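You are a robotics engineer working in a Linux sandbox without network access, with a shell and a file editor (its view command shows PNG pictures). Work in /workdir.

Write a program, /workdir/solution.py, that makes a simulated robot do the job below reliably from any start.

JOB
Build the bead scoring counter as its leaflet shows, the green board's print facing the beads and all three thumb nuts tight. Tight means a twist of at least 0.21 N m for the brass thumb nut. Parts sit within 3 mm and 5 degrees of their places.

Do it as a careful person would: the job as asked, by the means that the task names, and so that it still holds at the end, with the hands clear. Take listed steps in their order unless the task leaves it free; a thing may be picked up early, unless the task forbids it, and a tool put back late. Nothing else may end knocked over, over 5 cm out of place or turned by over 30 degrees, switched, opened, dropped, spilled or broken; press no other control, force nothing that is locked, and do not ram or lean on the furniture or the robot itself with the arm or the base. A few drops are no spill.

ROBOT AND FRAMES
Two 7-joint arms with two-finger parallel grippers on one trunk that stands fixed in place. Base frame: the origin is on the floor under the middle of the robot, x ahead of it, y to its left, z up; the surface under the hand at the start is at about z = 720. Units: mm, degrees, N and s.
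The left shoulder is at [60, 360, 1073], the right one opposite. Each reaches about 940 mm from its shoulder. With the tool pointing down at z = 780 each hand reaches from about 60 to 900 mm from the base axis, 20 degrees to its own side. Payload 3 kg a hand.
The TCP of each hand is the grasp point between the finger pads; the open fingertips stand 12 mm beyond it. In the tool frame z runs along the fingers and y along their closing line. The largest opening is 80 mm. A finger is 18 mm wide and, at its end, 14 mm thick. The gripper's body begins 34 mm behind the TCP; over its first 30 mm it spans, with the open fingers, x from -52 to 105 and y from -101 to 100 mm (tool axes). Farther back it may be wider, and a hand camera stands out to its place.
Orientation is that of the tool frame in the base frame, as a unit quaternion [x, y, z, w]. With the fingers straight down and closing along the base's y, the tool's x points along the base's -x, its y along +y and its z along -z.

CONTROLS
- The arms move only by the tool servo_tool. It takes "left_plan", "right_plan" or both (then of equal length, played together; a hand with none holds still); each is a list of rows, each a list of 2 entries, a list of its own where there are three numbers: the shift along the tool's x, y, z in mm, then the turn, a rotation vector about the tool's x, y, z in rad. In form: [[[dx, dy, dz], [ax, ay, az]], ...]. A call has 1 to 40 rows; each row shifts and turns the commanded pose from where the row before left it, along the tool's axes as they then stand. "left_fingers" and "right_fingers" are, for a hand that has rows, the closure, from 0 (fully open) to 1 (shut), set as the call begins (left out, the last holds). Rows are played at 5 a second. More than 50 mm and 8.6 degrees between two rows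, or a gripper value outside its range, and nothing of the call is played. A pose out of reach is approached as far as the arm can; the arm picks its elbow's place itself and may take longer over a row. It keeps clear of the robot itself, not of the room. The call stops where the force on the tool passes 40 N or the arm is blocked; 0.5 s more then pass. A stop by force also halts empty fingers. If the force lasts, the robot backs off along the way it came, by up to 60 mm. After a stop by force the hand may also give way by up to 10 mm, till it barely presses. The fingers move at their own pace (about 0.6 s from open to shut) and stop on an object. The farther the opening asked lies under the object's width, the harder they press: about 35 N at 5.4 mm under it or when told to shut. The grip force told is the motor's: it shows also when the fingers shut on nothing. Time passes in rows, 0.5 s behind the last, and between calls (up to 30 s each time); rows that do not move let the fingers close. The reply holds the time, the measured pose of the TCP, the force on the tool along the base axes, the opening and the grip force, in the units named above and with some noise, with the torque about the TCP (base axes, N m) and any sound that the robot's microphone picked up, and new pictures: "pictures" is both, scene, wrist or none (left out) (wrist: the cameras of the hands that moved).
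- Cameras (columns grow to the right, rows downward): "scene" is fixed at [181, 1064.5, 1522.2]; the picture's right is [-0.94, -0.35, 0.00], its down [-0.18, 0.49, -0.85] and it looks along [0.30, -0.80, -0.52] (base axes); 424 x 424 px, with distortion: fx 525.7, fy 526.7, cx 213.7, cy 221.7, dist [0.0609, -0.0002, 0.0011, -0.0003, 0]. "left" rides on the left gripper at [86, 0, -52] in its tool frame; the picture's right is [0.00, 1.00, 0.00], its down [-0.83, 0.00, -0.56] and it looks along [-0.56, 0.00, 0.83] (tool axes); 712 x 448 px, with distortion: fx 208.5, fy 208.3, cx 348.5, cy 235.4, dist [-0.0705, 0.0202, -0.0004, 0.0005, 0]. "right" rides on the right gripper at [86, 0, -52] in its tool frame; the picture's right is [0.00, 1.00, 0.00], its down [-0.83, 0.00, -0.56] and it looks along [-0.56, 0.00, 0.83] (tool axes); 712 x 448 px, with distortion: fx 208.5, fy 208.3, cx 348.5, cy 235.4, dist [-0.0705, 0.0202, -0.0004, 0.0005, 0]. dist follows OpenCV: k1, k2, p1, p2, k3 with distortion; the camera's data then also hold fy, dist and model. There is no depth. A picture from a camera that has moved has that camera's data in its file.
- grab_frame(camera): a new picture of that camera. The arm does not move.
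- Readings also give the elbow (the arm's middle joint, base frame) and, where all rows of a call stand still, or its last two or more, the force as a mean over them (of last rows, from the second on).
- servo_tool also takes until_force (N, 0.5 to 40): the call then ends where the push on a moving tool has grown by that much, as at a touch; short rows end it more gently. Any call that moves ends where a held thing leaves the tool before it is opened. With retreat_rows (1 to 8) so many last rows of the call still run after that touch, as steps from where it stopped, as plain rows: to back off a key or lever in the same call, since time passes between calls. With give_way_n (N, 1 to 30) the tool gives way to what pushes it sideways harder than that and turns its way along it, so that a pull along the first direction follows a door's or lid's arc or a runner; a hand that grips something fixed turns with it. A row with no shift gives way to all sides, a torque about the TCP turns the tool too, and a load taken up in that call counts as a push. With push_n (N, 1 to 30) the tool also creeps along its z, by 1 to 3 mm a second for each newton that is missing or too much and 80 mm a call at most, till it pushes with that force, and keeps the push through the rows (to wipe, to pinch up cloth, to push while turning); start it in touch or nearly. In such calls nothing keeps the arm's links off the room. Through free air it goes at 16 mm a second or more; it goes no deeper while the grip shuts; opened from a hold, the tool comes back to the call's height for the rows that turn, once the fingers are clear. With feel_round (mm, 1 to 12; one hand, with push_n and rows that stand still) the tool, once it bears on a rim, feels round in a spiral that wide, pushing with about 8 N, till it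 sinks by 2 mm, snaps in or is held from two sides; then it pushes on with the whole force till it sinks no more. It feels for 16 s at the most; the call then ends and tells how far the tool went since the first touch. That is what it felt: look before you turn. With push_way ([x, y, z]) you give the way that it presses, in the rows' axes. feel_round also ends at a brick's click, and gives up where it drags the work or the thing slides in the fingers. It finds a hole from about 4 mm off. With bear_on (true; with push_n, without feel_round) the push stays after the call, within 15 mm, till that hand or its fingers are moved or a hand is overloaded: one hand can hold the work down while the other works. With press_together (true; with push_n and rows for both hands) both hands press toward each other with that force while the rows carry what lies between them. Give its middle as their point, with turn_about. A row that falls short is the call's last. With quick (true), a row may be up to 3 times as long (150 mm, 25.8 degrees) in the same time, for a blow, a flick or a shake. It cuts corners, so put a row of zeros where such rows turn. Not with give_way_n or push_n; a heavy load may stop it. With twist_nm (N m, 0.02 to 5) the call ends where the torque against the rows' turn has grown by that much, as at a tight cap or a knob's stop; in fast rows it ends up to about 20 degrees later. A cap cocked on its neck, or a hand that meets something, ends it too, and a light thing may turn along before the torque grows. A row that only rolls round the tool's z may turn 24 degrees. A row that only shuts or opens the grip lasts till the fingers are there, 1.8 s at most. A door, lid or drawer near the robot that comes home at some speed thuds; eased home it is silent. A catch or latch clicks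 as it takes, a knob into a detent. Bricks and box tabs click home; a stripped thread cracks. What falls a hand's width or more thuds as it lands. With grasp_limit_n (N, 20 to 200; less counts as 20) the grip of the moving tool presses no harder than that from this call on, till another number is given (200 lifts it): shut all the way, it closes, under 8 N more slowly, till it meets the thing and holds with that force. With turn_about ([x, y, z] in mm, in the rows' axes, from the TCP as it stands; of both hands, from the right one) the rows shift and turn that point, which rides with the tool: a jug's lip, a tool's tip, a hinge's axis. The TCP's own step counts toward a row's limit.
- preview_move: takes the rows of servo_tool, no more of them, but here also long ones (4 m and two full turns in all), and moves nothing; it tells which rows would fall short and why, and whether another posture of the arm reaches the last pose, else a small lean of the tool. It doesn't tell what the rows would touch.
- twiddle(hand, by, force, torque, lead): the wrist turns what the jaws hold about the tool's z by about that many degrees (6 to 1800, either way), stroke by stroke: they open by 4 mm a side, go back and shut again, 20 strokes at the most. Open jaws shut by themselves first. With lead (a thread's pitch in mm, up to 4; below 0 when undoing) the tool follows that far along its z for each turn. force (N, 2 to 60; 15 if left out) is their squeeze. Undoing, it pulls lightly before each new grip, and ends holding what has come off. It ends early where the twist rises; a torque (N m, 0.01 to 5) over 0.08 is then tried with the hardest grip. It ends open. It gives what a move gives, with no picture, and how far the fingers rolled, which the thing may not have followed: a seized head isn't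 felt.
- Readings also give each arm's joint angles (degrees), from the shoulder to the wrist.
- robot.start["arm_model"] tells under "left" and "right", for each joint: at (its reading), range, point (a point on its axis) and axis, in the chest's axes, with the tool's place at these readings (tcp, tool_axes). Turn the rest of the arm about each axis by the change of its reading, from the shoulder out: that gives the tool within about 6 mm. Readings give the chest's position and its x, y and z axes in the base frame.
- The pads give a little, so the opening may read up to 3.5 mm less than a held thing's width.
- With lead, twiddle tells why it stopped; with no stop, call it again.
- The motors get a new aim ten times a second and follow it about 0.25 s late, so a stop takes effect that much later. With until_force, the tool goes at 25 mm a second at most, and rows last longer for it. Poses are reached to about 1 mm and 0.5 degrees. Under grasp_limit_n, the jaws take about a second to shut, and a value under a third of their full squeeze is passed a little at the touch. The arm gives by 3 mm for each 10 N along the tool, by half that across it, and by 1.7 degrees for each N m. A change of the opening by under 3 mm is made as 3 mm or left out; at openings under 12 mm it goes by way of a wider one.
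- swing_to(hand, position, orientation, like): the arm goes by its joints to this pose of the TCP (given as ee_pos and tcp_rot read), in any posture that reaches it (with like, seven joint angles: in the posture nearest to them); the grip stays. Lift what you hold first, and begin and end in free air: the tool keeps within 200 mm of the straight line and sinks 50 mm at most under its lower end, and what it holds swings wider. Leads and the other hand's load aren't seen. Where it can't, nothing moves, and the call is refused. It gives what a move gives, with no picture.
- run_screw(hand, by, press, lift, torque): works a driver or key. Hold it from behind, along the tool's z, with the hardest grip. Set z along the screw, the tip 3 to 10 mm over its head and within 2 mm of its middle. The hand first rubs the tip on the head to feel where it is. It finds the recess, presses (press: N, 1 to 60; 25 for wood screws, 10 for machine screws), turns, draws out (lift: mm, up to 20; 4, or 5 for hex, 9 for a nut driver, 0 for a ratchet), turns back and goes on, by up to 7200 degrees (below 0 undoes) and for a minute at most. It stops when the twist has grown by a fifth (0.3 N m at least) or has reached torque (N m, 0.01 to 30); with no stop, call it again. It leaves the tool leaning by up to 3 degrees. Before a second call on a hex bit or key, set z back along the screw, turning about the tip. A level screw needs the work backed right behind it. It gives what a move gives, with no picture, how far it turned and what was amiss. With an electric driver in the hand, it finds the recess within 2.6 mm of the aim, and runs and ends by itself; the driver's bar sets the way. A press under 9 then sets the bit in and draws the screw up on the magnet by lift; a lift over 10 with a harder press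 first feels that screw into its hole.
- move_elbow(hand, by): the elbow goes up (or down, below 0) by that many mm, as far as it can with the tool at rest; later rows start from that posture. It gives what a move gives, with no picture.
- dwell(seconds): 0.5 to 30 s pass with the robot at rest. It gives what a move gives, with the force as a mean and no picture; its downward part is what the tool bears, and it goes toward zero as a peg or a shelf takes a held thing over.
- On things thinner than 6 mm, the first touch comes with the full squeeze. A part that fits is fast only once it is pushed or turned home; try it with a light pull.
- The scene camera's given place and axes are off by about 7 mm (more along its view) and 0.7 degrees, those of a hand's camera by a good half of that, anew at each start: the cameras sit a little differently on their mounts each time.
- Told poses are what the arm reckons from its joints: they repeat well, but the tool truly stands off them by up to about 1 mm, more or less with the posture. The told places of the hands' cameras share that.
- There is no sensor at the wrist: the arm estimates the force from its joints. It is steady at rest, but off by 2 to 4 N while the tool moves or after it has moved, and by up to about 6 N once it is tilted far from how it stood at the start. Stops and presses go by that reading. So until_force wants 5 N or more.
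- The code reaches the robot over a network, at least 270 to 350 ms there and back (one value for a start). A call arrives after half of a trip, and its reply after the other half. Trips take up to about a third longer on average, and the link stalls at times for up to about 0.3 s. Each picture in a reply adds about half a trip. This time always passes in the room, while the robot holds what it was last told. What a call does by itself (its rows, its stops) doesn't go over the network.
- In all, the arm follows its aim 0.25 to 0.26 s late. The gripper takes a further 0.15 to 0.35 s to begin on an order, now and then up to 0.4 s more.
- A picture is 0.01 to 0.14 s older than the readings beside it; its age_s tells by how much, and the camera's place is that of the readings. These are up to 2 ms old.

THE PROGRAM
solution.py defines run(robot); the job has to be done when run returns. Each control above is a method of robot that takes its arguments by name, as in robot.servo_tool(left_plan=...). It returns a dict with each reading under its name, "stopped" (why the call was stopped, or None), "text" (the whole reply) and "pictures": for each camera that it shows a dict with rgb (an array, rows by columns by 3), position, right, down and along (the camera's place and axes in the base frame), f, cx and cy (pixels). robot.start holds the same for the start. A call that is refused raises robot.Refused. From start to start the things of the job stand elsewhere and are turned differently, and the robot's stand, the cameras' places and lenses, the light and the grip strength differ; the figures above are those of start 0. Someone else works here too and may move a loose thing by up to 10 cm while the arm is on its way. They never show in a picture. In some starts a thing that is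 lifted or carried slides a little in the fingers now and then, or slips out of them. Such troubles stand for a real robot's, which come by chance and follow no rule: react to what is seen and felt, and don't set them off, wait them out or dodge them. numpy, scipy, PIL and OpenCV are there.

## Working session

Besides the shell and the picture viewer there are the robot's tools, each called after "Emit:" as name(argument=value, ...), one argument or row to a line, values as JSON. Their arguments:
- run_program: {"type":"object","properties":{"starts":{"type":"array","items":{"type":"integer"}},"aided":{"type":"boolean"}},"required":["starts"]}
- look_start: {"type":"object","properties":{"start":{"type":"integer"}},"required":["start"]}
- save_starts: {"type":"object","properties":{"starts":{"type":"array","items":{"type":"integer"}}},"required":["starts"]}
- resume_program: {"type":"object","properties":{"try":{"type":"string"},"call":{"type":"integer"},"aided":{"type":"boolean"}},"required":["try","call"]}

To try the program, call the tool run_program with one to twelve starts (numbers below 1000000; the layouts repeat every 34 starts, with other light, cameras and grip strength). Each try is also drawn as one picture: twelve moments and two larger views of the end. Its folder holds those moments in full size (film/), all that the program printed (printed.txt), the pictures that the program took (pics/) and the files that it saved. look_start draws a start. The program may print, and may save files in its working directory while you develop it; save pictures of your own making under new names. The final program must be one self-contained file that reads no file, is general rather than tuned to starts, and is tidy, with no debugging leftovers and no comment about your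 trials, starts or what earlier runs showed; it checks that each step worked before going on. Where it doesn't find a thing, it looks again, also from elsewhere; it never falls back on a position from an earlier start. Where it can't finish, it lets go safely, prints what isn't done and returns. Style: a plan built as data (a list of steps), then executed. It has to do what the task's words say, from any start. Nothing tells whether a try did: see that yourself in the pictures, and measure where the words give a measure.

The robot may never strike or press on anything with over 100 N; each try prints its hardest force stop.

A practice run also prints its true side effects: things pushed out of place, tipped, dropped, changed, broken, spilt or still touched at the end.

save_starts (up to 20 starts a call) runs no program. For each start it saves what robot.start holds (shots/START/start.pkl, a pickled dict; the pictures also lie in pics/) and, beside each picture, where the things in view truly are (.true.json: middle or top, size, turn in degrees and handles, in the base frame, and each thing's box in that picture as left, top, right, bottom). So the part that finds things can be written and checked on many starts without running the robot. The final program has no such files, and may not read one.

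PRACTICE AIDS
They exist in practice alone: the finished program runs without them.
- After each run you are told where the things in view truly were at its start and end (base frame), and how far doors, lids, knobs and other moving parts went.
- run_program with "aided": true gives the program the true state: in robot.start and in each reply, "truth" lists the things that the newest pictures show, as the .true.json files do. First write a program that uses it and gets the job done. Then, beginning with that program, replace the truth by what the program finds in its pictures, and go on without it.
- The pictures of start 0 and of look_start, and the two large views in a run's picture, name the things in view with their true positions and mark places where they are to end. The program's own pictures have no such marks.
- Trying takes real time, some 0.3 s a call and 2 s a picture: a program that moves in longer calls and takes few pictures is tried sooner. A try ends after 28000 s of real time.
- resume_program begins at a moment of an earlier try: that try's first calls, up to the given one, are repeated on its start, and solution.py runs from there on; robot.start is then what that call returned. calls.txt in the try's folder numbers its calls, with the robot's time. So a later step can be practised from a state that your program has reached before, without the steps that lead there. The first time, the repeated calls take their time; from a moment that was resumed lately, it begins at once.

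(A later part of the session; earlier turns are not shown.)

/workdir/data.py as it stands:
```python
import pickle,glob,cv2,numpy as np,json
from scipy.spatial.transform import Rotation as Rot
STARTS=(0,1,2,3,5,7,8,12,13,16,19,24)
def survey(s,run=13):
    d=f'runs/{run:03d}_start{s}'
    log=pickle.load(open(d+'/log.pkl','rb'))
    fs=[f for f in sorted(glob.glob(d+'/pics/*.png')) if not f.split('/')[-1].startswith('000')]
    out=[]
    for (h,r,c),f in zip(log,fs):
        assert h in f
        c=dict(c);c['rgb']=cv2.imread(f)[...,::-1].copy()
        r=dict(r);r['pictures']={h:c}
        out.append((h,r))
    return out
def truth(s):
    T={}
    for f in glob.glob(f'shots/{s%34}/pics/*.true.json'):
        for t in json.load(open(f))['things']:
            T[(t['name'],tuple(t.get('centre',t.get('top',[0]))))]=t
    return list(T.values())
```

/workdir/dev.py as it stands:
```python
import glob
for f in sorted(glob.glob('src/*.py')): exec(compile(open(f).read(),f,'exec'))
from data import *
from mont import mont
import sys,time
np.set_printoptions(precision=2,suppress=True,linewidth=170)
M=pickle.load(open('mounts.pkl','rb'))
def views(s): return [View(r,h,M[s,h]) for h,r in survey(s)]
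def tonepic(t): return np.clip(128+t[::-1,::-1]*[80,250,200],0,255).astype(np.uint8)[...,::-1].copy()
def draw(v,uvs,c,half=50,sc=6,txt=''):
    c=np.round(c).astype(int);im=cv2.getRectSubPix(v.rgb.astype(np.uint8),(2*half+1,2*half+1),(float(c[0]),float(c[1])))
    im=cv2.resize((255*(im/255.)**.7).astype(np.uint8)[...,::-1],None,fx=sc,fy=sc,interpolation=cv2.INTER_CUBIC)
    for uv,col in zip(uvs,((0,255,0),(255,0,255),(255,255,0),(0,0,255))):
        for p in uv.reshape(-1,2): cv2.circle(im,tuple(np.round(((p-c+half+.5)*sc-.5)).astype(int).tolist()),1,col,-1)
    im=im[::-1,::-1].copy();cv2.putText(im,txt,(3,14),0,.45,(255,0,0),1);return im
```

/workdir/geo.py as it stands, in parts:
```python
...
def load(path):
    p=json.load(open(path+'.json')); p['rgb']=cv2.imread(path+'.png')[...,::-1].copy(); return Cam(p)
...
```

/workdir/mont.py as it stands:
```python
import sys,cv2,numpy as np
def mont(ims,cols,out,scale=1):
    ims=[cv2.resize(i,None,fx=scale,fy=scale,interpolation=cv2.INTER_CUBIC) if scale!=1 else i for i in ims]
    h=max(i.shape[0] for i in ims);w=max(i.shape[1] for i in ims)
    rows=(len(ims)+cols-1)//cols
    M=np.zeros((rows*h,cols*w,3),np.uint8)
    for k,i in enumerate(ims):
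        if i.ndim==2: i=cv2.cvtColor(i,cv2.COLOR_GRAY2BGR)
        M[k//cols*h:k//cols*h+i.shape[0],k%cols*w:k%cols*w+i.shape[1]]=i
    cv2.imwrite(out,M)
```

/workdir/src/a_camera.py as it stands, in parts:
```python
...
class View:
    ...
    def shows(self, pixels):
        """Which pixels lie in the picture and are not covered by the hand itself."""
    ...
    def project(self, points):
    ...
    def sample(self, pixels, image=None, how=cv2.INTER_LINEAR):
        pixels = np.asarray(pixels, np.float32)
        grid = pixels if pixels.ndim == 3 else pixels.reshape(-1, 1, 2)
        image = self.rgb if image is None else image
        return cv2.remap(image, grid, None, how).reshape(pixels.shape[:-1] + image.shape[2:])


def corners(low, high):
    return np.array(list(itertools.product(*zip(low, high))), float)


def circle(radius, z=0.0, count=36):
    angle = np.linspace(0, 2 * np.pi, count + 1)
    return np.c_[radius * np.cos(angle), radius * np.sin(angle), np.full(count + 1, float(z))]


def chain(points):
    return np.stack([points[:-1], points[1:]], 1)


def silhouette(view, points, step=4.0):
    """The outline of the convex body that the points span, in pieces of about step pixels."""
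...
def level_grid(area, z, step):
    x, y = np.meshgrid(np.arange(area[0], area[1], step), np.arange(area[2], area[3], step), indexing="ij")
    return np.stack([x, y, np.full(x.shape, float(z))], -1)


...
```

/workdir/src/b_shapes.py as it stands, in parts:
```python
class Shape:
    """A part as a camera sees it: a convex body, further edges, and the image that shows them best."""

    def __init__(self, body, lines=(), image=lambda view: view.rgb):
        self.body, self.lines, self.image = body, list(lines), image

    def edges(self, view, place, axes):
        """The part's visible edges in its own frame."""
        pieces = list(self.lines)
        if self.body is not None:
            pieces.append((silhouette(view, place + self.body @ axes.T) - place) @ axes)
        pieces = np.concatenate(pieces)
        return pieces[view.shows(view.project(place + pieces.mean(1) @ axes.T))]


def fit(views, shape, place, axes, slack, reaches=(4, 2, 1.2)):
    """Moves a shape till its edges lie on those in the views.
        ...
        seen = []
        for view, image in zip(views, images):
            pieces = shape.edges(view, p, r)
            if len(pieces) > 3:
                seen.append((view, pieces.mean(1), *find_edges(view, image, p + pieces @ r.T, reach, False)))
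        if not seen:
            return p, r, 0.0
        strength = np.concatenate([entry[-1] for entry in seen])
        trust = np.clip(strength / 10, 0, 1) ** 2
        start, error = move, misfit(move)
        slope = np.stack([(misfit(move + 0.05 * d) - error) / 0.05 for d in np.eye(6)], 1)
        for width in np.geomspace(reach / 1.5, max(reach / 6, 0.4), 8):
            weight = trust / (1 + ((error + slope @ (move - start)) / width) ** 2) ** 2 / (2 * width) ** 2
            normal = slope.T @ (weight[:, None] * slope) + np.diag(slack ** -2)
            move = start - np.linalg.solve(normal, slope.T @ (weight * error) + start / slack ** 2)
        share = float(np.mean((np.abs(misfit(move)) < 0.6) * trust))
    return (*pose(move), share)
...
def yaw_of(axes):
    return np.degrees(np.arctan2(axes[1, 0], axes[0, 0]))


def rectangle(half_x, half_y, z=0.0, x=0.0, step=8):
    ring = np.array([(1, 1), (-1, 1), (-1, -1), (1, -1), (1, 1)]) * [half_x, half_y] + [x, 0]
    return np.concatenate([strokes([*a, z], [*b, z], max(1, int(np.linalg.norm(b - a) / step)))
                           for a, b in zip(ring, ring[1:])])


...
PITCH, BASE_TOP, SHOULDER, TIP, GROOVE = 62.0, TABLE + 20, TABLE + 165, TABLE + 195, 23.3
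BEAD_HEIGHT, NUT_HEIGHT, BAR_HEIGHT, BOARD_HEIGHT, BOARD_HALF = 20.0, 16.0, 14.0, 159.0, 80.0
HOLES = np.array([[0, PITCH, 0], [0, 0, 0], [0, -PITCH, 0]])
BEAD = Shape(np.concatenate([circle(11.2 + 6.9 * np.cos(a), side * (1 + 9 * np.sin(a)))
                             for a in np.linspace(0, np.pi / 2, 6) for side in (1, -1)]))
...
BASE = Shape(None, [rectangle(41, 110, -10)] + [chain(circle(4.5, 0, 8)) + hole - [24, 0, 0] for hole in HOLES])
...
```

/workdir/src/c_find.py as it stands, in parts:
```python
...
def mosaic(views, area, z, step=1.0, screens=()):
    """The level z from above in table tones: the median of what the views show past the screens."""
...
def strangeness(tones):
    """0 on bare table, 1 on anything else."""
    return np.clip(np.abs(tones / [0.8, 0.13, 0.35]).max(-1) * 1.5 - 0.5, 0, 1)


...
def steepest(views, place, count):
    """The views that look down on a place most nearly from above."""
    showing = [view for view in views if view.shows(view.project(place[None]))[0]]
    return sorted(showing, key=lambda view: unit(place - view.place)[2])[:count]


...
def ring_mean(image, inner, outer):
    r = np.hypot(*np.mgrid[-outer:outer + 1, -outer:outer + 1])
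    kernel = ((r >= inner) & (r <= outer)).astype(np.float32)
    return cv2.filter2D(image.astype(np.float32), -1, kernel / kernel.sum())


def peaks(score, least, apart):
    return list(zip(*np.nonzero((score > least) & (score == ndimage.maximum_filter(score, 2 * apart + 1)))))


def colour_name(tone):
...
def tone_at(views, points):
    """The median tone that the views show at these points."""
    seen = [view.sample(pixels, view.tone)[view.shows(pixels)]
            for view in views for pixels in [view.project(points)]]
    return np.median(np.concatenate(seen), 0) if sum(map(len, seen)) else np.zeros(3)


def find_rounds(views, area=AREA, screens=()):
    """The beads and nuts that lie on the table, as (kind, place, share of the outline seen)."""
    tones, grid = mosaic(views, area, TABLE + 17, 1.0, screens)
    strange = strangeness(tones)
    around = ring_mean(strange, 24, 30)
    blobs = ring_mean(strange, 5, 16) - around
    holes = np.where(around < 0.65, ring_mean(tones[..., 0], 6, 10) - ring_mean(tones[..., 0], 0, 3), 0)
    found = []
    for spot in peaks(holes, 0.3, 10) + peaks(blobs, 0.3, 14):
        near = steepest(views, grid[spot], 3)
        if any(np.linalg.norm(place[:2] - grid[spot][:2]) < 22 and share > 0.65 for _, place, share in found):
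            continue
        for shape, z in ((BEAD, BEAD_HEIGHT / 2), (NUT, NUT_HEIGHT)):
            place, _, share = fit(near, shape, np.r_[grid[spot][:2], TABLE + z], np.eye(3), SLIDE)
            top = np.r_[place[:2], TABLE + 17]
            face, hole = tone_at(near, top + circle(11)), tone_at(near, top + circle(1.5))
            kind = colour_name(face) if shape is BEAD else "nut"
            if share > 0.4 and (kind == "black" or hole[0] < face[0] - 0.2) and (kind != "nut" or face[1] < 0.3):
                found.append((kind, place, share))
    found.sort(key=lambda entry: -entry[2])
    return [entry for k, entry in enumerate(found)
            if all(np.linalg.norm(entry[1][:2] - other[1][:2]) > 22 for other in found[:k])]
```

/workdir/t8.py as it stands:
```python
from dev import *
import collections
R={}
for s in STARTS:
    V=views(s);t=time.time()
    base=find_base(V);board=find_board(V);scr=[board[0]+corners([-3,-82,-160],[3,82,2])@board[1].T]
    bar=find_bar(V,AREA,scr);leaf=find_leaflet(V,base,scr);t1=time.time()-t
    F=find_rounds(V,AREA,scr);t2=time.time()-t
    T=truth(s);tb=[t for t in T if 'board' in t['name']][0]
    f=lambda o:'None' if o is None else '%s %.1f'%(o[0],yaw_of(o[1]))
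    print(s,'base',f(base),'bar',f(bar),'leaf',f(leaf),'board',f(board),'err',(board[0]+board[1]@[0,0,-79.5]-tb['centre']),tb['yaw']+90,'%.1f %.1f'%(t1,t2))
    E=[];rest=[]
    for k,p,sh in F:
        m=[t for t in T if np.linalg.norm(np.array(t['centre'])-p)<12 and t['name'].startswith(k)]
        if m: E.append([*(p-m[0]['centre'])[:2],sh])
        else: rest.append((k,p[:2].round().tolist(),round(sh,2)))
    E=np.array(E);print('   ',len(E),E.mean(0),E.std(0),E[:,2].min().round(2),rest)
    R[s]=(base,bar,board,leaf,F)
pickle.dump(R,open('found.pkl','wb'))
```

View /workdir/v/a.png

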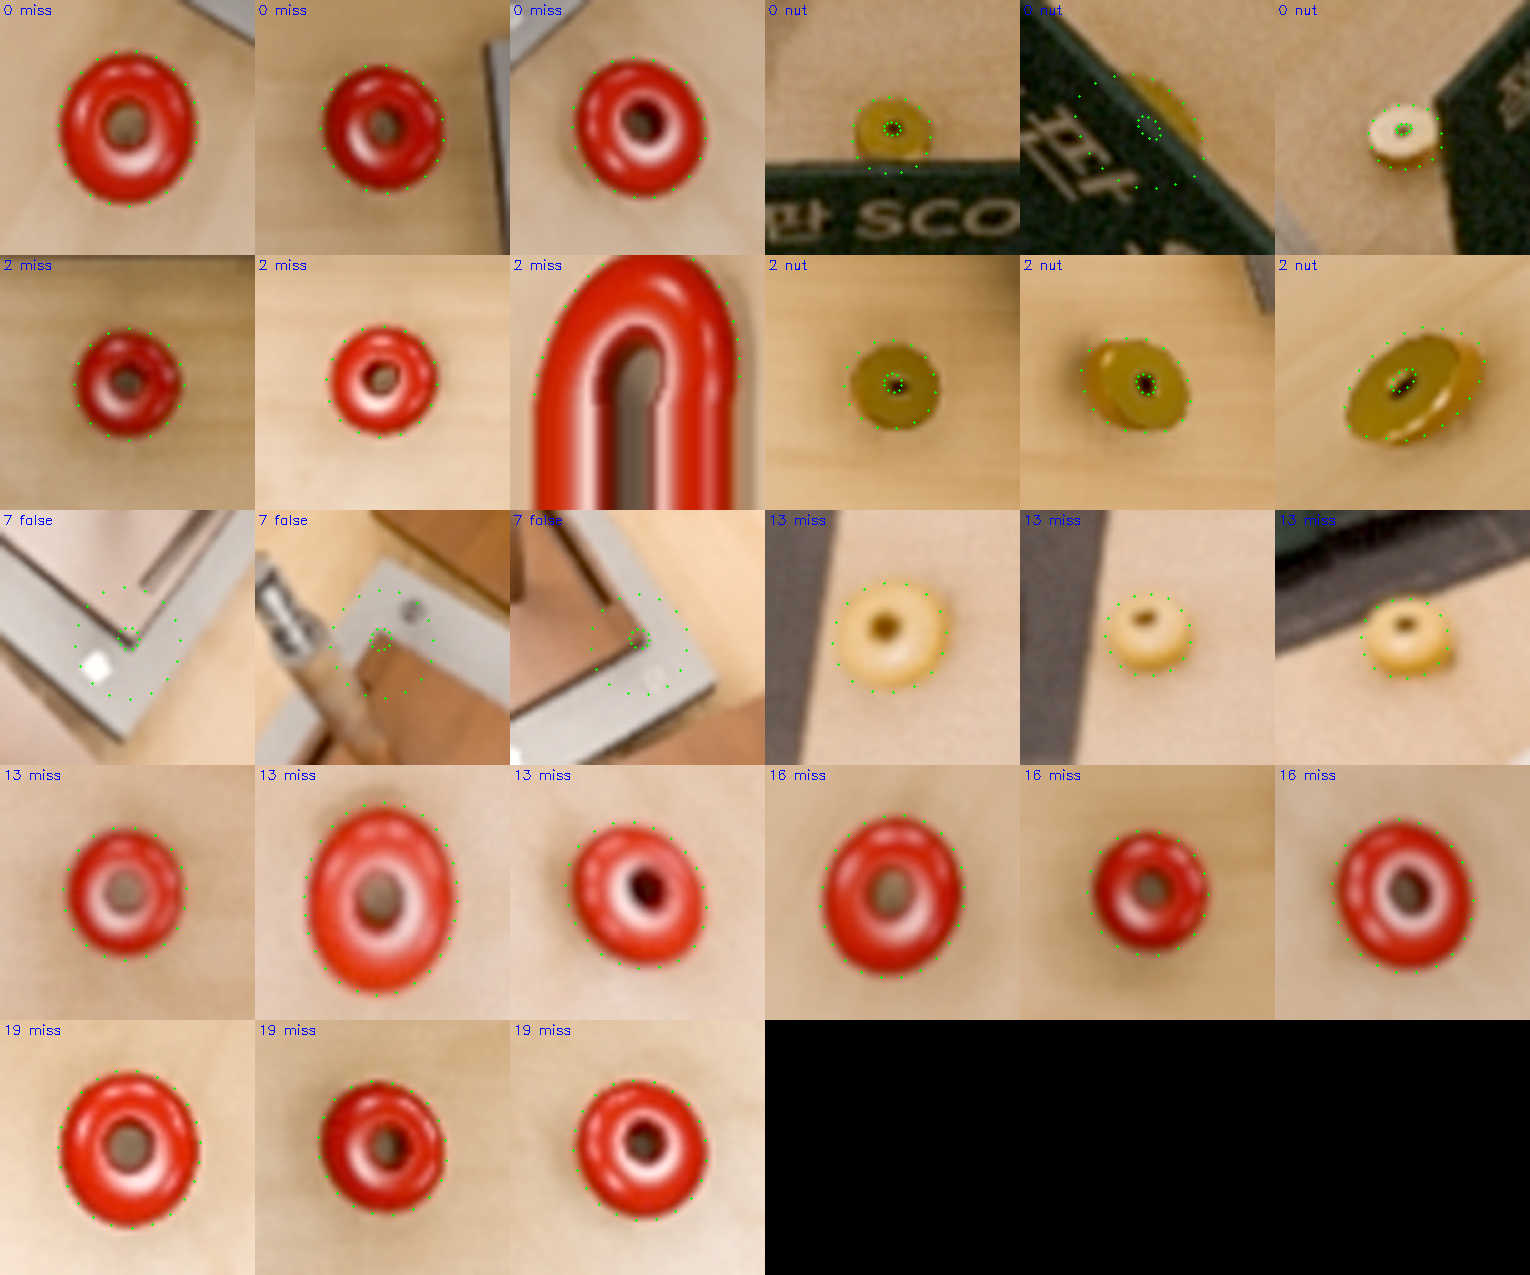

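```bash
cd /workdir; cat > t10.py <<'E'
from dev import *
R=pickle.load(open('found.pkl','rb'));Z=[];ZB=[];ZBar=[];ZBase=[]
for s in STARTS:
    V=views(s);base,bar,board,leaf,F=R[s]
    g=[np.median(np.linalg.norm(ndimage.gaussian_filter(v.rgb,(1.2,.62,0),order=(0,1,0))[100:],axis=2)) for v in V]
    z=[fit(steepest(V,p,8),NUT,p,np.eye(3),[3,3,3,0,0,0],(2,2,1.2,1.2))[0][2] for k,p,sh in F if k=='nut' and sh>.55]
    zb=[fit(steepest(V,p,8),BEAD,p,np.eye(3),[3,3,3,0,0,0],(2,2,1.2))[0][2] for k,p,sh in F if k!='nut'][:6]
    b=fit(steepest(V,bar[0],9),Shape(None,BAR.lines),*bar,[3,3,3,0,0,2],(2,2,1.2,1.2))
    c=fit(V,Shape(None,BASE.lines[1:]),*base,[3,3,3,0,0,2],(2,2,1.2,1.2))
    d=fit(V,Shape(None,BASE.lines[:1]),*base,[3,3,3,0,0,2],(2,2,1.2,1.2))
    print(s,'grain',np.round([np.mean(g[:7]),np.mean(g[7:])],2),'nut',np.array(z),'bead',np.mean(zb).round(2),'bar',b[0]-bar[0],round(b[2],2),'dots',c[0]-base[0],round(c[2],2),round(yaw_of(c[1]),2),'jig',d[0]-base[0],round(d[2],2),round(yaw_of(d[1]),2))
E
python3 t10.py
```

```text
0 grain [1.95 1.09] nut [733.15 732.06] bead 729.75 bar [-0.01 -0.01 -0.4 ] 0.91 dots [-0.26  0.07 -0.13] 0.8 -0.04 jig [-1.19  3.    4.04] 0.34 0.12
1 grain [1.17 1.36] nut [733.92 733.63 733.87] bead 730.65 bar [-0.07 -0.09  0.3 ] 0.89 dots [-0.4  -0.16  0.92] 0.74 -0.24 jig [0.52 5.12 2.17] 0.49 0.1
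2 grain [0.93 1.25] nut [] bead 728.88 bar [-0.09  0.08 -0.17] 0.88 dots [-0.83 -0.02 -1.15] 0.82 -0.09 jig [0.11 0.06 1.34] 0.42 0.01
3 grain [1.42 1.58] nut [732.78 732.83 732.85] bead 729.75 bar [-0.02  0.02  0.06] 0.07 dots [-0.83  0.2  -0.5 ] 0.72 -0.09 jig [ 0.2  -0.73  0.86] 0.35 0.07
5 grain [1.1  1.34] nut [733.78 733.32 733.49] bead 730.13 bar [-0.5   0.02  0.17] 0.06 dots [-0.35  0.01  0.16] 0.82 -0.22 jig [0.47 0.43 2.29] 0.37 0.04
7 grain [1.08 1.2 ] nut [734.34 734.26 734.58] bead 730.65 bar [0.03 0.01 0.68] 1.0 dots [ 0.75 -0.16  1.07] 0.84 -0.16 jig [-0.6  -0.02  1.2 ] 0.4 0.13
8 grain [1.04 1.18] nut [734.32 734.  ] bead 729.9 bar [-0.16  0.12 -0.03] 0.67 dots [ 0.23  0.13 -0.5 ] 0.76 -0.34 jig [-0.25  1.39  5.48] 0.36 -0.1
12 grain [1.23 1.07] nut [733.   733.49 732.87] bead 730.43 bar [-0.18 -0.13  0.26] 0.91 dots [-0.01  0.09  0.14] 0.79 -0.12 jig [-0.1   2.77  4.85] 0.38 -0.35
13 grain [1.19 1.56] nut [733.02 733.5  733.25] bead 729.81 bar [-0.07 -0.05 -0.16] 0.97 dots [-0.66 -0.12  0.31] 0.83 -0.17 jig [0.29 2.23 1.79] 0.39 -0.0
16 grain [1.2  0.97] nut [734.41 734.18 733.57] bead 730.48 bar [0.18 0.06 0.01] 0.87 dots [ 0.84 -0.27  1.2 ] 0.86 -0.16 jig [-0.75  5.07  1.85] 0.5 -0.09
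19 grain [1.15 1.5 ] nut [733.8  732.89 733.55] bead 730.2 bar [ 0.3  -0.62 -0.76] 1.0 dots [0.32 0.25 0.  ] 0.88 -0.13 jig [-0.68 -2.3   4.9 ] 0.41 -0.08
24 grain [0.86 1.8 ] nut [733.31 733.12 733.38] bead 730.22 bar [0.02 0.13 0.48] 0.93 dots [0.25 0.16 0.18] 0.93 -0.07 jig [-0.84 -3.34  4.95] 0.42 0.12
```

```bash
cd /workdir; sed -i 's/= 20.0, 16.0, 14.0, 159.0, 80.0/= 20.0, 14.0, 14.0, 159.0, 80.0/' src/b_shapes.py; cat > t9.py <<'E'
from dev import *
R=pickle.load(open('found.pkl','rb'));ims=[]
for s,z in ((2,0),(2,-8),(2,-5),(2,-11)):
    V=views(s);base=fit(V,Shape(None,BASE.lines[1:]),*R[s][0],[3,3,3,0,0,2],(2,2,1.2,1.2))
    G=base[0]+level_grid((-50,50,-125,125),z,1/7)@base[1].T
    L=[]
    for v in steepest(V,base[0],9):
        uv=v.project(G);t=v.sample(uv,None,cv2.INTER_CUBIC);t[~v.shows(uv)]=np.nan;L.append(t)
    im=(255*(np.nanmedian(L,0).clip(0,255)/255)**.7).astype(np.uint8)[...,::-1].copy()
    for k in range(-120,121,10): cv2.line(im,((k+125)*7,335),((k+125)*7,365),(0,255,0))
    for k in range(-50,51,10):
        for c in (0,860,1720): cv2.line(im,(c,(k+50)*7),(c+30,(k+50)*7),(0,255,0))
    ims.append(im)
mont(ims[:2],1,'v/a.png')
E
python3 t9.py 2>/dev/null
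```

```text
(no output)
```

View /workdir/v/a.png

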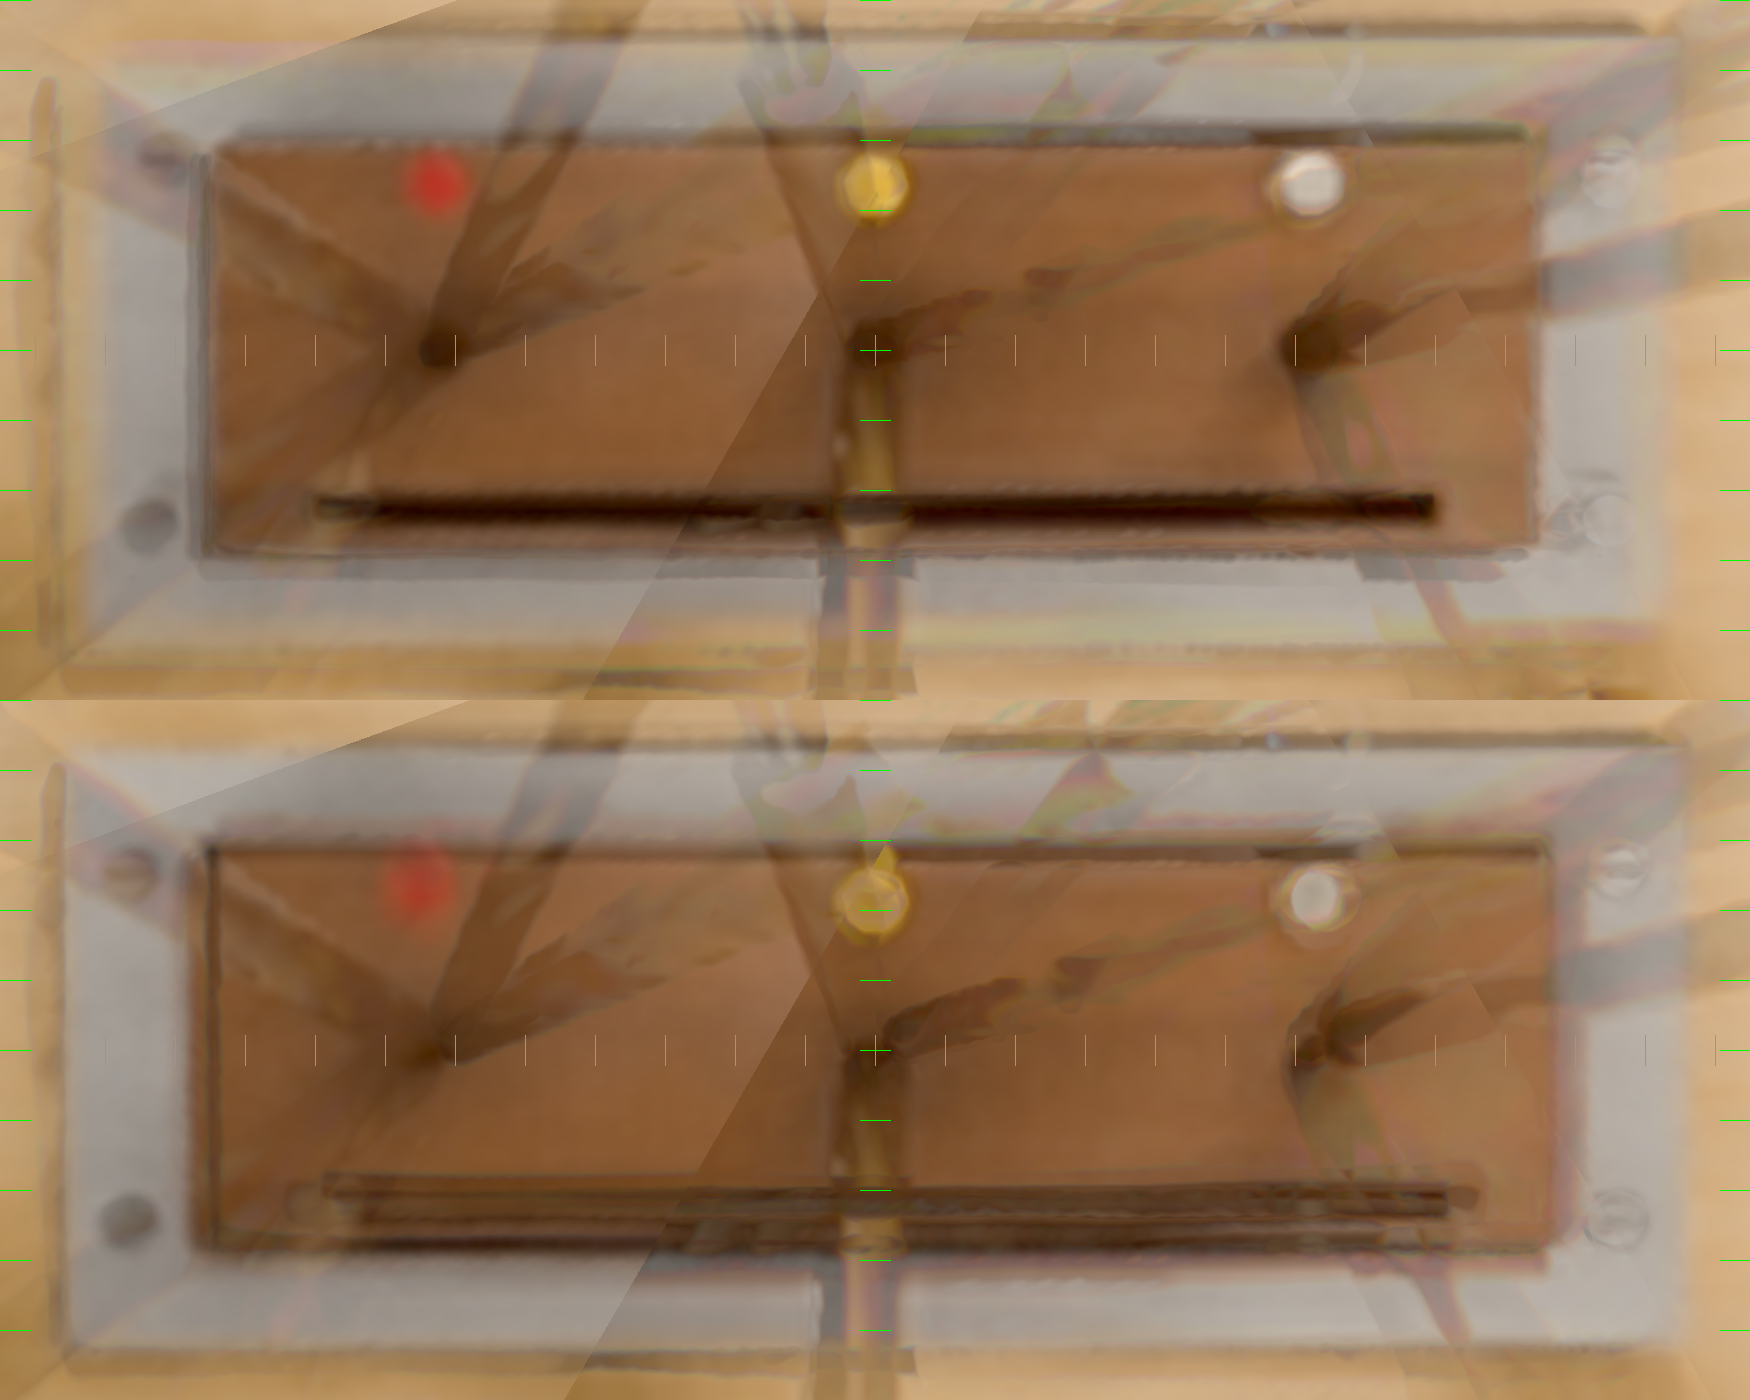

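```bash
cd /workdir; python3 - <<'E'
s=open('src/b_shapes.py').read()
s=s.replace('''    """A part as a camera sees it: a convex body, further edges, and the image that shows them best."""

    def __init__(self, body, lines=(), image=lambda view: view.rgb):
        self.body, self.lines, self.image = body, list(lines), image
''','''    """A part as a camera sees it: convex bodies, further edges, and the image that shows them best."""

    def __init__(self, bodies, lines=(), image=lambda view: view.rgb):
        self.bodies, self.lines, self.image = bodies, list(lines), image
''')
s=s.replace('''        pieces = list(self.lines)
        if self.body is not None:
            pieces.append((silhouette(view, place + self.body @ axes.T) - place) @ axes)
        pieces = np.concatenate(pieces)
''','''        outlines = [(silhouette(view, place + body @ axes.T) - place) @ axes for body in self.bodies]
        pieces = np.concatenate(self.lines + outlines)
''')
a=s.index('BEAD = Shape');b=s.index('SLIDE = ')
s=s[:a]+'''BEAD = Shape([np.concatenate([circle(11.2 + 6.9 * np.cos(a), side * (1 + 9 * np.sin(a)))
                              for a in np.linspace(0, np.pi / 2, 6) for side in (1, -1)])],
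             [chain(circle(5.0, 8.8, 8))])
NUT = Shape([np.r_[circle(14.8), circle(14.8, -8.8)]], [chain(circle(3.1, 0, 8))])
BAR = Shape([corners([-29, -95, -BAR_HEIGHT], [29, 95, 0])], [chain(circle(3.3, 0, 10)) + hole for hole in HOLES])
BASE = Shape([], [rectangle(43.5, 116, -8), rectangle(29, 95), rectangle(2.2, 80.2, 0, GROOVE)]
             + [chain(circle(4.5, 0, 10)) + hole - [23.3, 0, 0] for hole in HOLES])
BOARD = Shape([corners([-2, -BOARD_HALF, -BOARD_HEIGHT + 12], [2, BOARD_HALF, 0])], image=greenness)
'''+s[b:]
s=s.replace("trust = np.clip(strength / 10, 0, 1) ** 2","trust = np.clip(strength / 6, 0, 1) ** 2")
open('src/b_shapes.py','w').write(s)
E
cat > t10.py <<'E'
from dev import *
R=pickle.load(open('found.pkl','rb'));O=[]
TIPS=Shape([np.r_[circle(2.5,175),circle(2.5,145)]+h for h in HOLES])
RODS=Shape([np.r_[circle(4,145),circle(4,0)]+h for h in HOLES])
for s in STARTS:
    V=views(s);base=fit(V,Shape([],BASE.lines[3:]),*R[s][0],[3,3,3,0,0,2],(2,2,1.2,1.2))
    o=[]
    for shp in (BASE,Shape([],BASE.lines[:1]),Shape([],BASE.lines[1:2]),Shape([],BASE.lines[2:3]),TIPS,RODS):
        c=fit(V,shp,*base[:2],[3,3,3,0,0,2],(2,2,1.2,1.2));o.append([*(c[0]-base[0]),yaw_of(c[1]),c[2]])
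    O.append(o);print(s,base[0],np.array(o[4]))
print(np.median(O,0));print(np.std(O,0))
E
python3 t10.py
```

```text
0 [649.68  11.65 739.85] [0.5  0.37 0.19 0.14 0.56]
1 [ 599.83 -138.05  740.99] [ 0.41  0.91 -0.67  0.18  0.54]
2 [599.82 -38.67 738.88] [0.05 0.76 0.91 0.36 0.54]
3 [600.23 -87.5  739.54] [0.2  0.47 0.22 0.23 0.51]
5 [599.53 -88.18 740.12] [-0.15  0.44 -0.01 -0.01  0.53]
7 [699.1   12.16 740.99] [ 0.45  0.7  -0.38  0.1   0.47]
8 [599.66  12.   739.51] [-0.2   0.85 -0.43 -0.76  0.48]
12 [599.9   11.68 740.12] [-0.13  0.42 -0.51  0.02  0.47]
13 [599.59  12.12 740.26] [ 0.21  0.5  -0.3  -0.26  0.55]
16 [699.25 -38.53 741.14] [-0.13 -0.19 -0.23 -0.06  0.47]
19 [ 649.71 -137.95  739.91] [ 0.83  0.32 -0.03  0.    0.56]
24 [650.09 -38.45 740.19] [ 0.01  0.97 -0.17  0.43  0.56]
[[ 0.16  0.05 -0.53 -0.02  0.63]
 [-0.45 -0.08 -0.74  0.04  0.58]
 [ 0.37  0.29 -0.58  0.02  0.6 ]
 [ 0.13  0.01  0.2   0.04  0.78]
 [ 0.13  0.49 -0.2   0.06  0.53]
 [ 0.36  0.13 -2.18 -0.    0.63]]
[[0.16 0.11 0.2  0.1  0.03]
 [0.88 0.28 0.31 0.1  0.03]
 [0.44 0.29 0.34 0.11 0.06]
 [0.14 0.36 0.51 0.08 0.09]
 [0.31 0.31 0.4  0.3  0.04]
 [0.22 0.15 0.45 0.13 0.04]]
```

```bash
cd /workdir; python3 - <<'E'
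s=open('src/c_find.py').read()
a=s.index('def find_rounds')
s=s[:a]+'''def judge_round(views, spot):
    """The bead or nut that best explains the views at this spot, as (kind, place, share), or None."""
    best = None
    for shape, z in ((BEAD, BEAD_HEIGHT / 2), (NUT, NUT_HEIGHT)):
        place, _, share = fit(views, shape, np.r_[spot[:2], TABLE + z], np.eye(3), SLIDE, (5, 3, 2, 1.2))
        top = np.r_[place[:2], TABLE + (18 if shape is BEAD else NUT_HEIGHT)]
        face, hole = tone_at(views, top + circle(11)), tone_at(views, top + circle(1.5))
        kind = colour_name(face) if shape is BEAD else "nut"
        pierced = hole[0] < face[0] - 0.2 or kind in ("red", "black") or face[2] > 0.6
        brassy = face[1] < 0.3 and (face[0] > -0.3 or face[2] > 0.2)
        if share > 0.4 and pierced and (shape is BEAD or brassy) and (best is None or share > best[2]):
            best = (kind, place, share)
    return best


def find_rounds(views, area=AREA, screens=()):
    """The beads and nuts that lie on the table."""
    tones, grid = mosaic(views, area, TABLE + 16, 1.0, screens)
    strange = strangeness(tones)
    around = ring_mean(strange, 24, 30)
    blobs = ring_mean(strange, 5, 16) - around
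    holes = np.where(around < 0.65, ring_mean(tones[..., 0], 6, 10) - ring_mean(tones[..., 0], 0, 3), 0)
    found = []
    for spot in peaks(holes, 0.3, 10) + peaks(blobs, 0.3, 14):
        if not any(np.linalg.norm(place[:2] - grid[spot][:2]) < 22 and share > 0.7 for _, place, share in found):
            found += filter(None, [judge_round(steepest(views, grid[spot], 3), grid[spot])])
    found.sort(key=lambda entry: -entry[2])
    return [entry for k, entry in enumerate(found)
            if all(np.linalg.norm(entry[1][:2] - other[1][:2]) > 22 for other in found[:k])]
'''
open('src/c_find.py','w').write(s)
E
python3 t8.py | grep -v base
```

```text
    15 [-0.09 -0.17  0.77] [0.69 0.4  0.11] 0.49 [('nut', [808.0, -57.0], 0.89), ('nut', [506.0, -82.0], 0.75)]
    15 [ 0.29 -0.27  0.76] [0.45 0.8  0.08] 0.61 [('nut', [392.0, -148.0], 0.88), ('nut', [525.0, -256.0], 0.87), ('nut', [395.0, -277.0], 0.64)]
    15 [ 0.37 -0.39  0.76] [0.4  0.55 0.07] 0.67 [('nut', [523.0, -156.0], 0.73), ('nut', [558.0, -219.0], 0.71), ('nut', [628.0, -133.0], 0.44)]
    15 [0.49 0.26 0.82] [0.5  0.38 0.06] 0.73 [('nut', [514.0, -286.0], 0.97), ('nut', [464.0, -116.0], 0.89), ('nut', [526.0, -37.0], 0.72), ('yellow', [758.0, -205.0], 0.4)]
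    15 [-0.24  0.08  0.76] [0.51 0.54 0.1 ] 0.57 [('nut', [518.0, -256.0], 0.9), ('nut', [509.0, -78.0], 0.79), ('nut', [711.0, -143.0], 0.68), ('yellow', [624.0, -166.0], 0.41)]
    15 [-0.26  0.11  0.8 ] [0.36 0.49 0.05] 0.72 [('nut', [645.0, -228.0], 0.76), ('nut', [475.0, -68.0], 0.75), ('nut', [791.0, -23.0], 0.72), ('nut', [727.0, -81.0], 0.44)]
    15 [0.14 0.14 0.81] [0.39 0.61 0.07] 0.71 [('nut', [628.0, -258.0], 0.84), ('nut', [538.0, -199.0], 0.71), ('nut', [685.0, -33.0], 0.59)]
    15 [ 0.21 -0.61  0.8 ] [0.33 0.42 0.08] 0.63 [('nut', [448.0, -259.0], 0.83), ('nut', [524.0, -103.0], 0.83), ('nut', [596.0, -138.0], 0.71), ('yellow', [783.0, -511.0], 0.41)]
    15 [-0.11  0.13  0.76] [0.32 0.63 0.08] 0.65 [('nut', [488.0, -236.0], 0.83), ('nut', [468.0, -71.0], 0.77), ('nut', [407.0, -50.0], 0.74)]
    15 [-0.3  -0.43  0.79] [0.39 0.56 0.09] 0.62 [('nut', [620.0, -279.0], 0.95), ('nut', [459.0, -258.0], 0.85), ('nut', [480.0, -86.0], 0.8)]
    15 [0.23 0.04 0.81] [0.4  0.36 0.09] 0.53 [('nut', [552.0, -428.0], 0.9), ('nut', [729.0, -184.0], 0.84), ('nut', [766.0, -123.0], 0.74)]
    15 [ 0.44 -0.4   0.83] [0.47 0.58 0.05] 0.74 [('nut', [483.0, 30.0], 0.87), ('nut', [432.0, -31.0], 0.67), ('nut', [569.0, -46.0], 0.64)]
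```

```bash
cd /workdir; cat > t9.py <<'E'
from dev import *
R=pickle.load(open('found.pkl','rb'));ims=[]
V=views(2);c=np.array([473,-329,734.])
tones,grid=mosaic(V,(400,550,-400,-250),736)
strange = strangeness(tones);around = ring_mean(strange, 24, 30);blobs = ring_mean(strange, 5, 16) - around
holes = np.where(around < 0.65, ring_mean(tones[..., 0], 6, 10) - ring_mean(tones[..., 0], 0, 3), 0)
for sp in peaks(holes, 0.3, 10) + peaks(blobs, 0.3, 14): print(grid[sp],holes[sp],blobs[sp],judge_round(steepest(V,grid[sp],3),grid[sp]))
near=steepest(V,c,3)
for v in near:
    p,_,sh=fit([v],NUT,c,np.eye(3),SLIDE,(5,3,2,1.2));print(v.hand,v.place,v.project(p),p,sh)
    ims.append(draw(v,[v.project(p+NUT.edges(v,p,np.eye(3))[:,0])],v.project(p),25,6))
print(fit(near,NUT,c,np.eye(3),SLIDE,(5,3,2,1.2)))
mont(ims,3,'v/a.png')
E
python3 t9.py
```

```text
[ 473. -321.  736.] 0.09403354 0.9472076 None
[ 511. -400.  736.] -0.1430169 0.36423802 None
right [ 431.64 -221.4  1098.06] [283.77 187.25] [ 471.83 -332.07  734.  ] 1.0
right [ 471.66  -30.4  1078.06] [165.37 167.54] [ 472.69 -331.32  734.  ] 0.9583333134651184
right [ 746.36 -165.28 1047.55] [565.64 142.09] [ 473.27 -331.23  734.  ] 0.8928571343421936
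(array([ 472.85, -331.33,  734.  ]), array([[ 1.,  0., -0.],
       [-0.,  1.,  0.],
       [ 0., -0.,  1.]]), 0.8266666531562805)
```

```bash
cd /workdir; python3 - <<'E'
s=open('src/c_find.py').read()
s=s.replace("blobs = ring_mean(strange, 5, 16) - around","blobs = cv2.GaussianBlur(ring_mean(strange, 0, 16) - around, None, 4)")
s=s.replace("peaks(blobs, 0.3, 14)","peaks(blobs, 0.25, 14)").replace("if share > 0.4 and pierced","if share > 0.45 and pierced")
open('src/c_find.py','w').write(s)
E
python3 t8.py | grep -v base | cut -c1-220
cat > t11.py <<'E'
from dev import *
R=pickle.load(open('found.pkl','rb'));ims=[];n=0;E=[]
for s in STARTS:
    V=views(s);base,bar,board,leaf,F=R[s]
    for v in V[1::2]:
        area=(v.place[0]-170,v.place[0]+170,v.place[1]-170,v.place[1]+170)
        G=find_rounds([v],area)
        for k,p,sh in F:
            if not(area[0]+30<p[0]<area[1]-30 and area[2]+30<p[1]<area[3]-30 and v.shows(v.project(p+circle(25))).all()): continue
            n+=1;m=[g for g in G if g[0]==k and np.linalg.norm(g[1]-p)<4]
            if m: E.append([*(m[0][1]-p)[:2],m[0][2]])
            else: ims.append(draw(v,[],v.project(p),25,4,f'{s} miss {k}'))
        for k,p,sh in G:
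            if not any(g[0]==k and np.linalg.norm(g[1]-p)<4 for g in F): ims.append(draw(v,[v.project(p+(NUT if k=='nut' else BEAD).edges(v,p,np.eye(3))[:,0])],v.project(p),25,4,f'{s} false {k} {sh:.2f}'))
print(n,len(E),np.std(E,0),np.percentile(np.array(E)[:,2],[1,5,50]),len(ims))
mont(ims[:54],9,'v/a.png')
E
python3 t11.py
```

```text
    15 [-0.09 -0.17  0.77] [0.69 0.4  0.11] 0.49 [('nut', [808.0, -57.0], 0.89), ('nut', [506.0, -82.0], 0.75)]
    15 [ 0.3  -0.28  0.76] [0.45 0.81 0.08] 0.61 [('nut', [392.0, -148.0], 0.88), ('nut', [525.0, -256.0], 0.87), ('nut', [395.0, -277.0], 0.64)]
    15 [ 0.37 -0.39  0.76] [0.4  0.55 0.07] 0.67 [('nut', [523.0, -156.0], 0.73), ('nut', [558.0, -219.0], 0.71)]
    15 [0.49 0.26 0.82] [0.5  0.38 0.06] 0.73 [('nut', [514.0, -286.0], 0.97), ('nut', [464.0, -116.0], 0.89), ('nut', [526.0, -37.0], 0.72)]
    15 [-0.24  0.08  0.76] [0.51 0.54 0.1 ] 0.57 [('nut', [518.0, -256.0], 0.9), ('nut', [509.0, -78.0], 0.79), ('nut', [711.0, -143.0], 0.68)]
    15 [-0.26  0.11  0.8 ] [0.36 0.49 0.05] 0.72 [('nut', [645.0, -228.0], 0.76), ('nut', [475.0, -68.0], 0.75), ('nut', [791.0, -23.0], 0.72)]
    15 [0.14 0.14 0.81] [0.39 0.61 0.07] 0.71 [('nut', [628.0, -258.0], 0.84), ('nut', [538.0, -199.0], 0.71), ('nut', [685.0, -33.0], 0.59)]
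    15 [ 0.21 -0.61  0.8 ] [0.33 0.42 0.08] 0.63 [('nut', [448.0, -259.0], 0.83), ('nut', [524.0, -103.0], 0.83), ('nut', [596.0, -138.0], 0.71)]
    15 [-0.11  0.13  0.76] [0.32 0.63 0.08] 0.65 [('nut', [488.0, -236.0], 0.83), ('nut', [468.0, -71.0], 0.77), ('nut', [407.0, -50.0], 0.74)]
    15 [-0.3  -0.43  0.79] [0.39 0.56 0.09] 0.62 [('nut', [620.0, -279.0], 0.95), ('nut', [459.0, -258.0], 0.85), ('nut', [480.0, -86.0], 0.8)]
    15 [0.23 0.04 0.81] [0.4  0.36 0.09] 0.53 [('nut', [552.0, -428.0], 0.9), ('nut', [729.0, -184.0], 0.84), ('nut', [766.0, -123.0], 0.74)]
    15 [ 0.44 -0.4   0.83] [0.47 0.58 0.05] 0.74 [('nut', [483.0, 30.0], 0.87), ('nut', [432.0, -31.0], 0.67), ('nut', [569.0, -46.0], 0.64)]
259 244 [0.4  0.47 0.11] [0.56 0.63 0.82] 86
```

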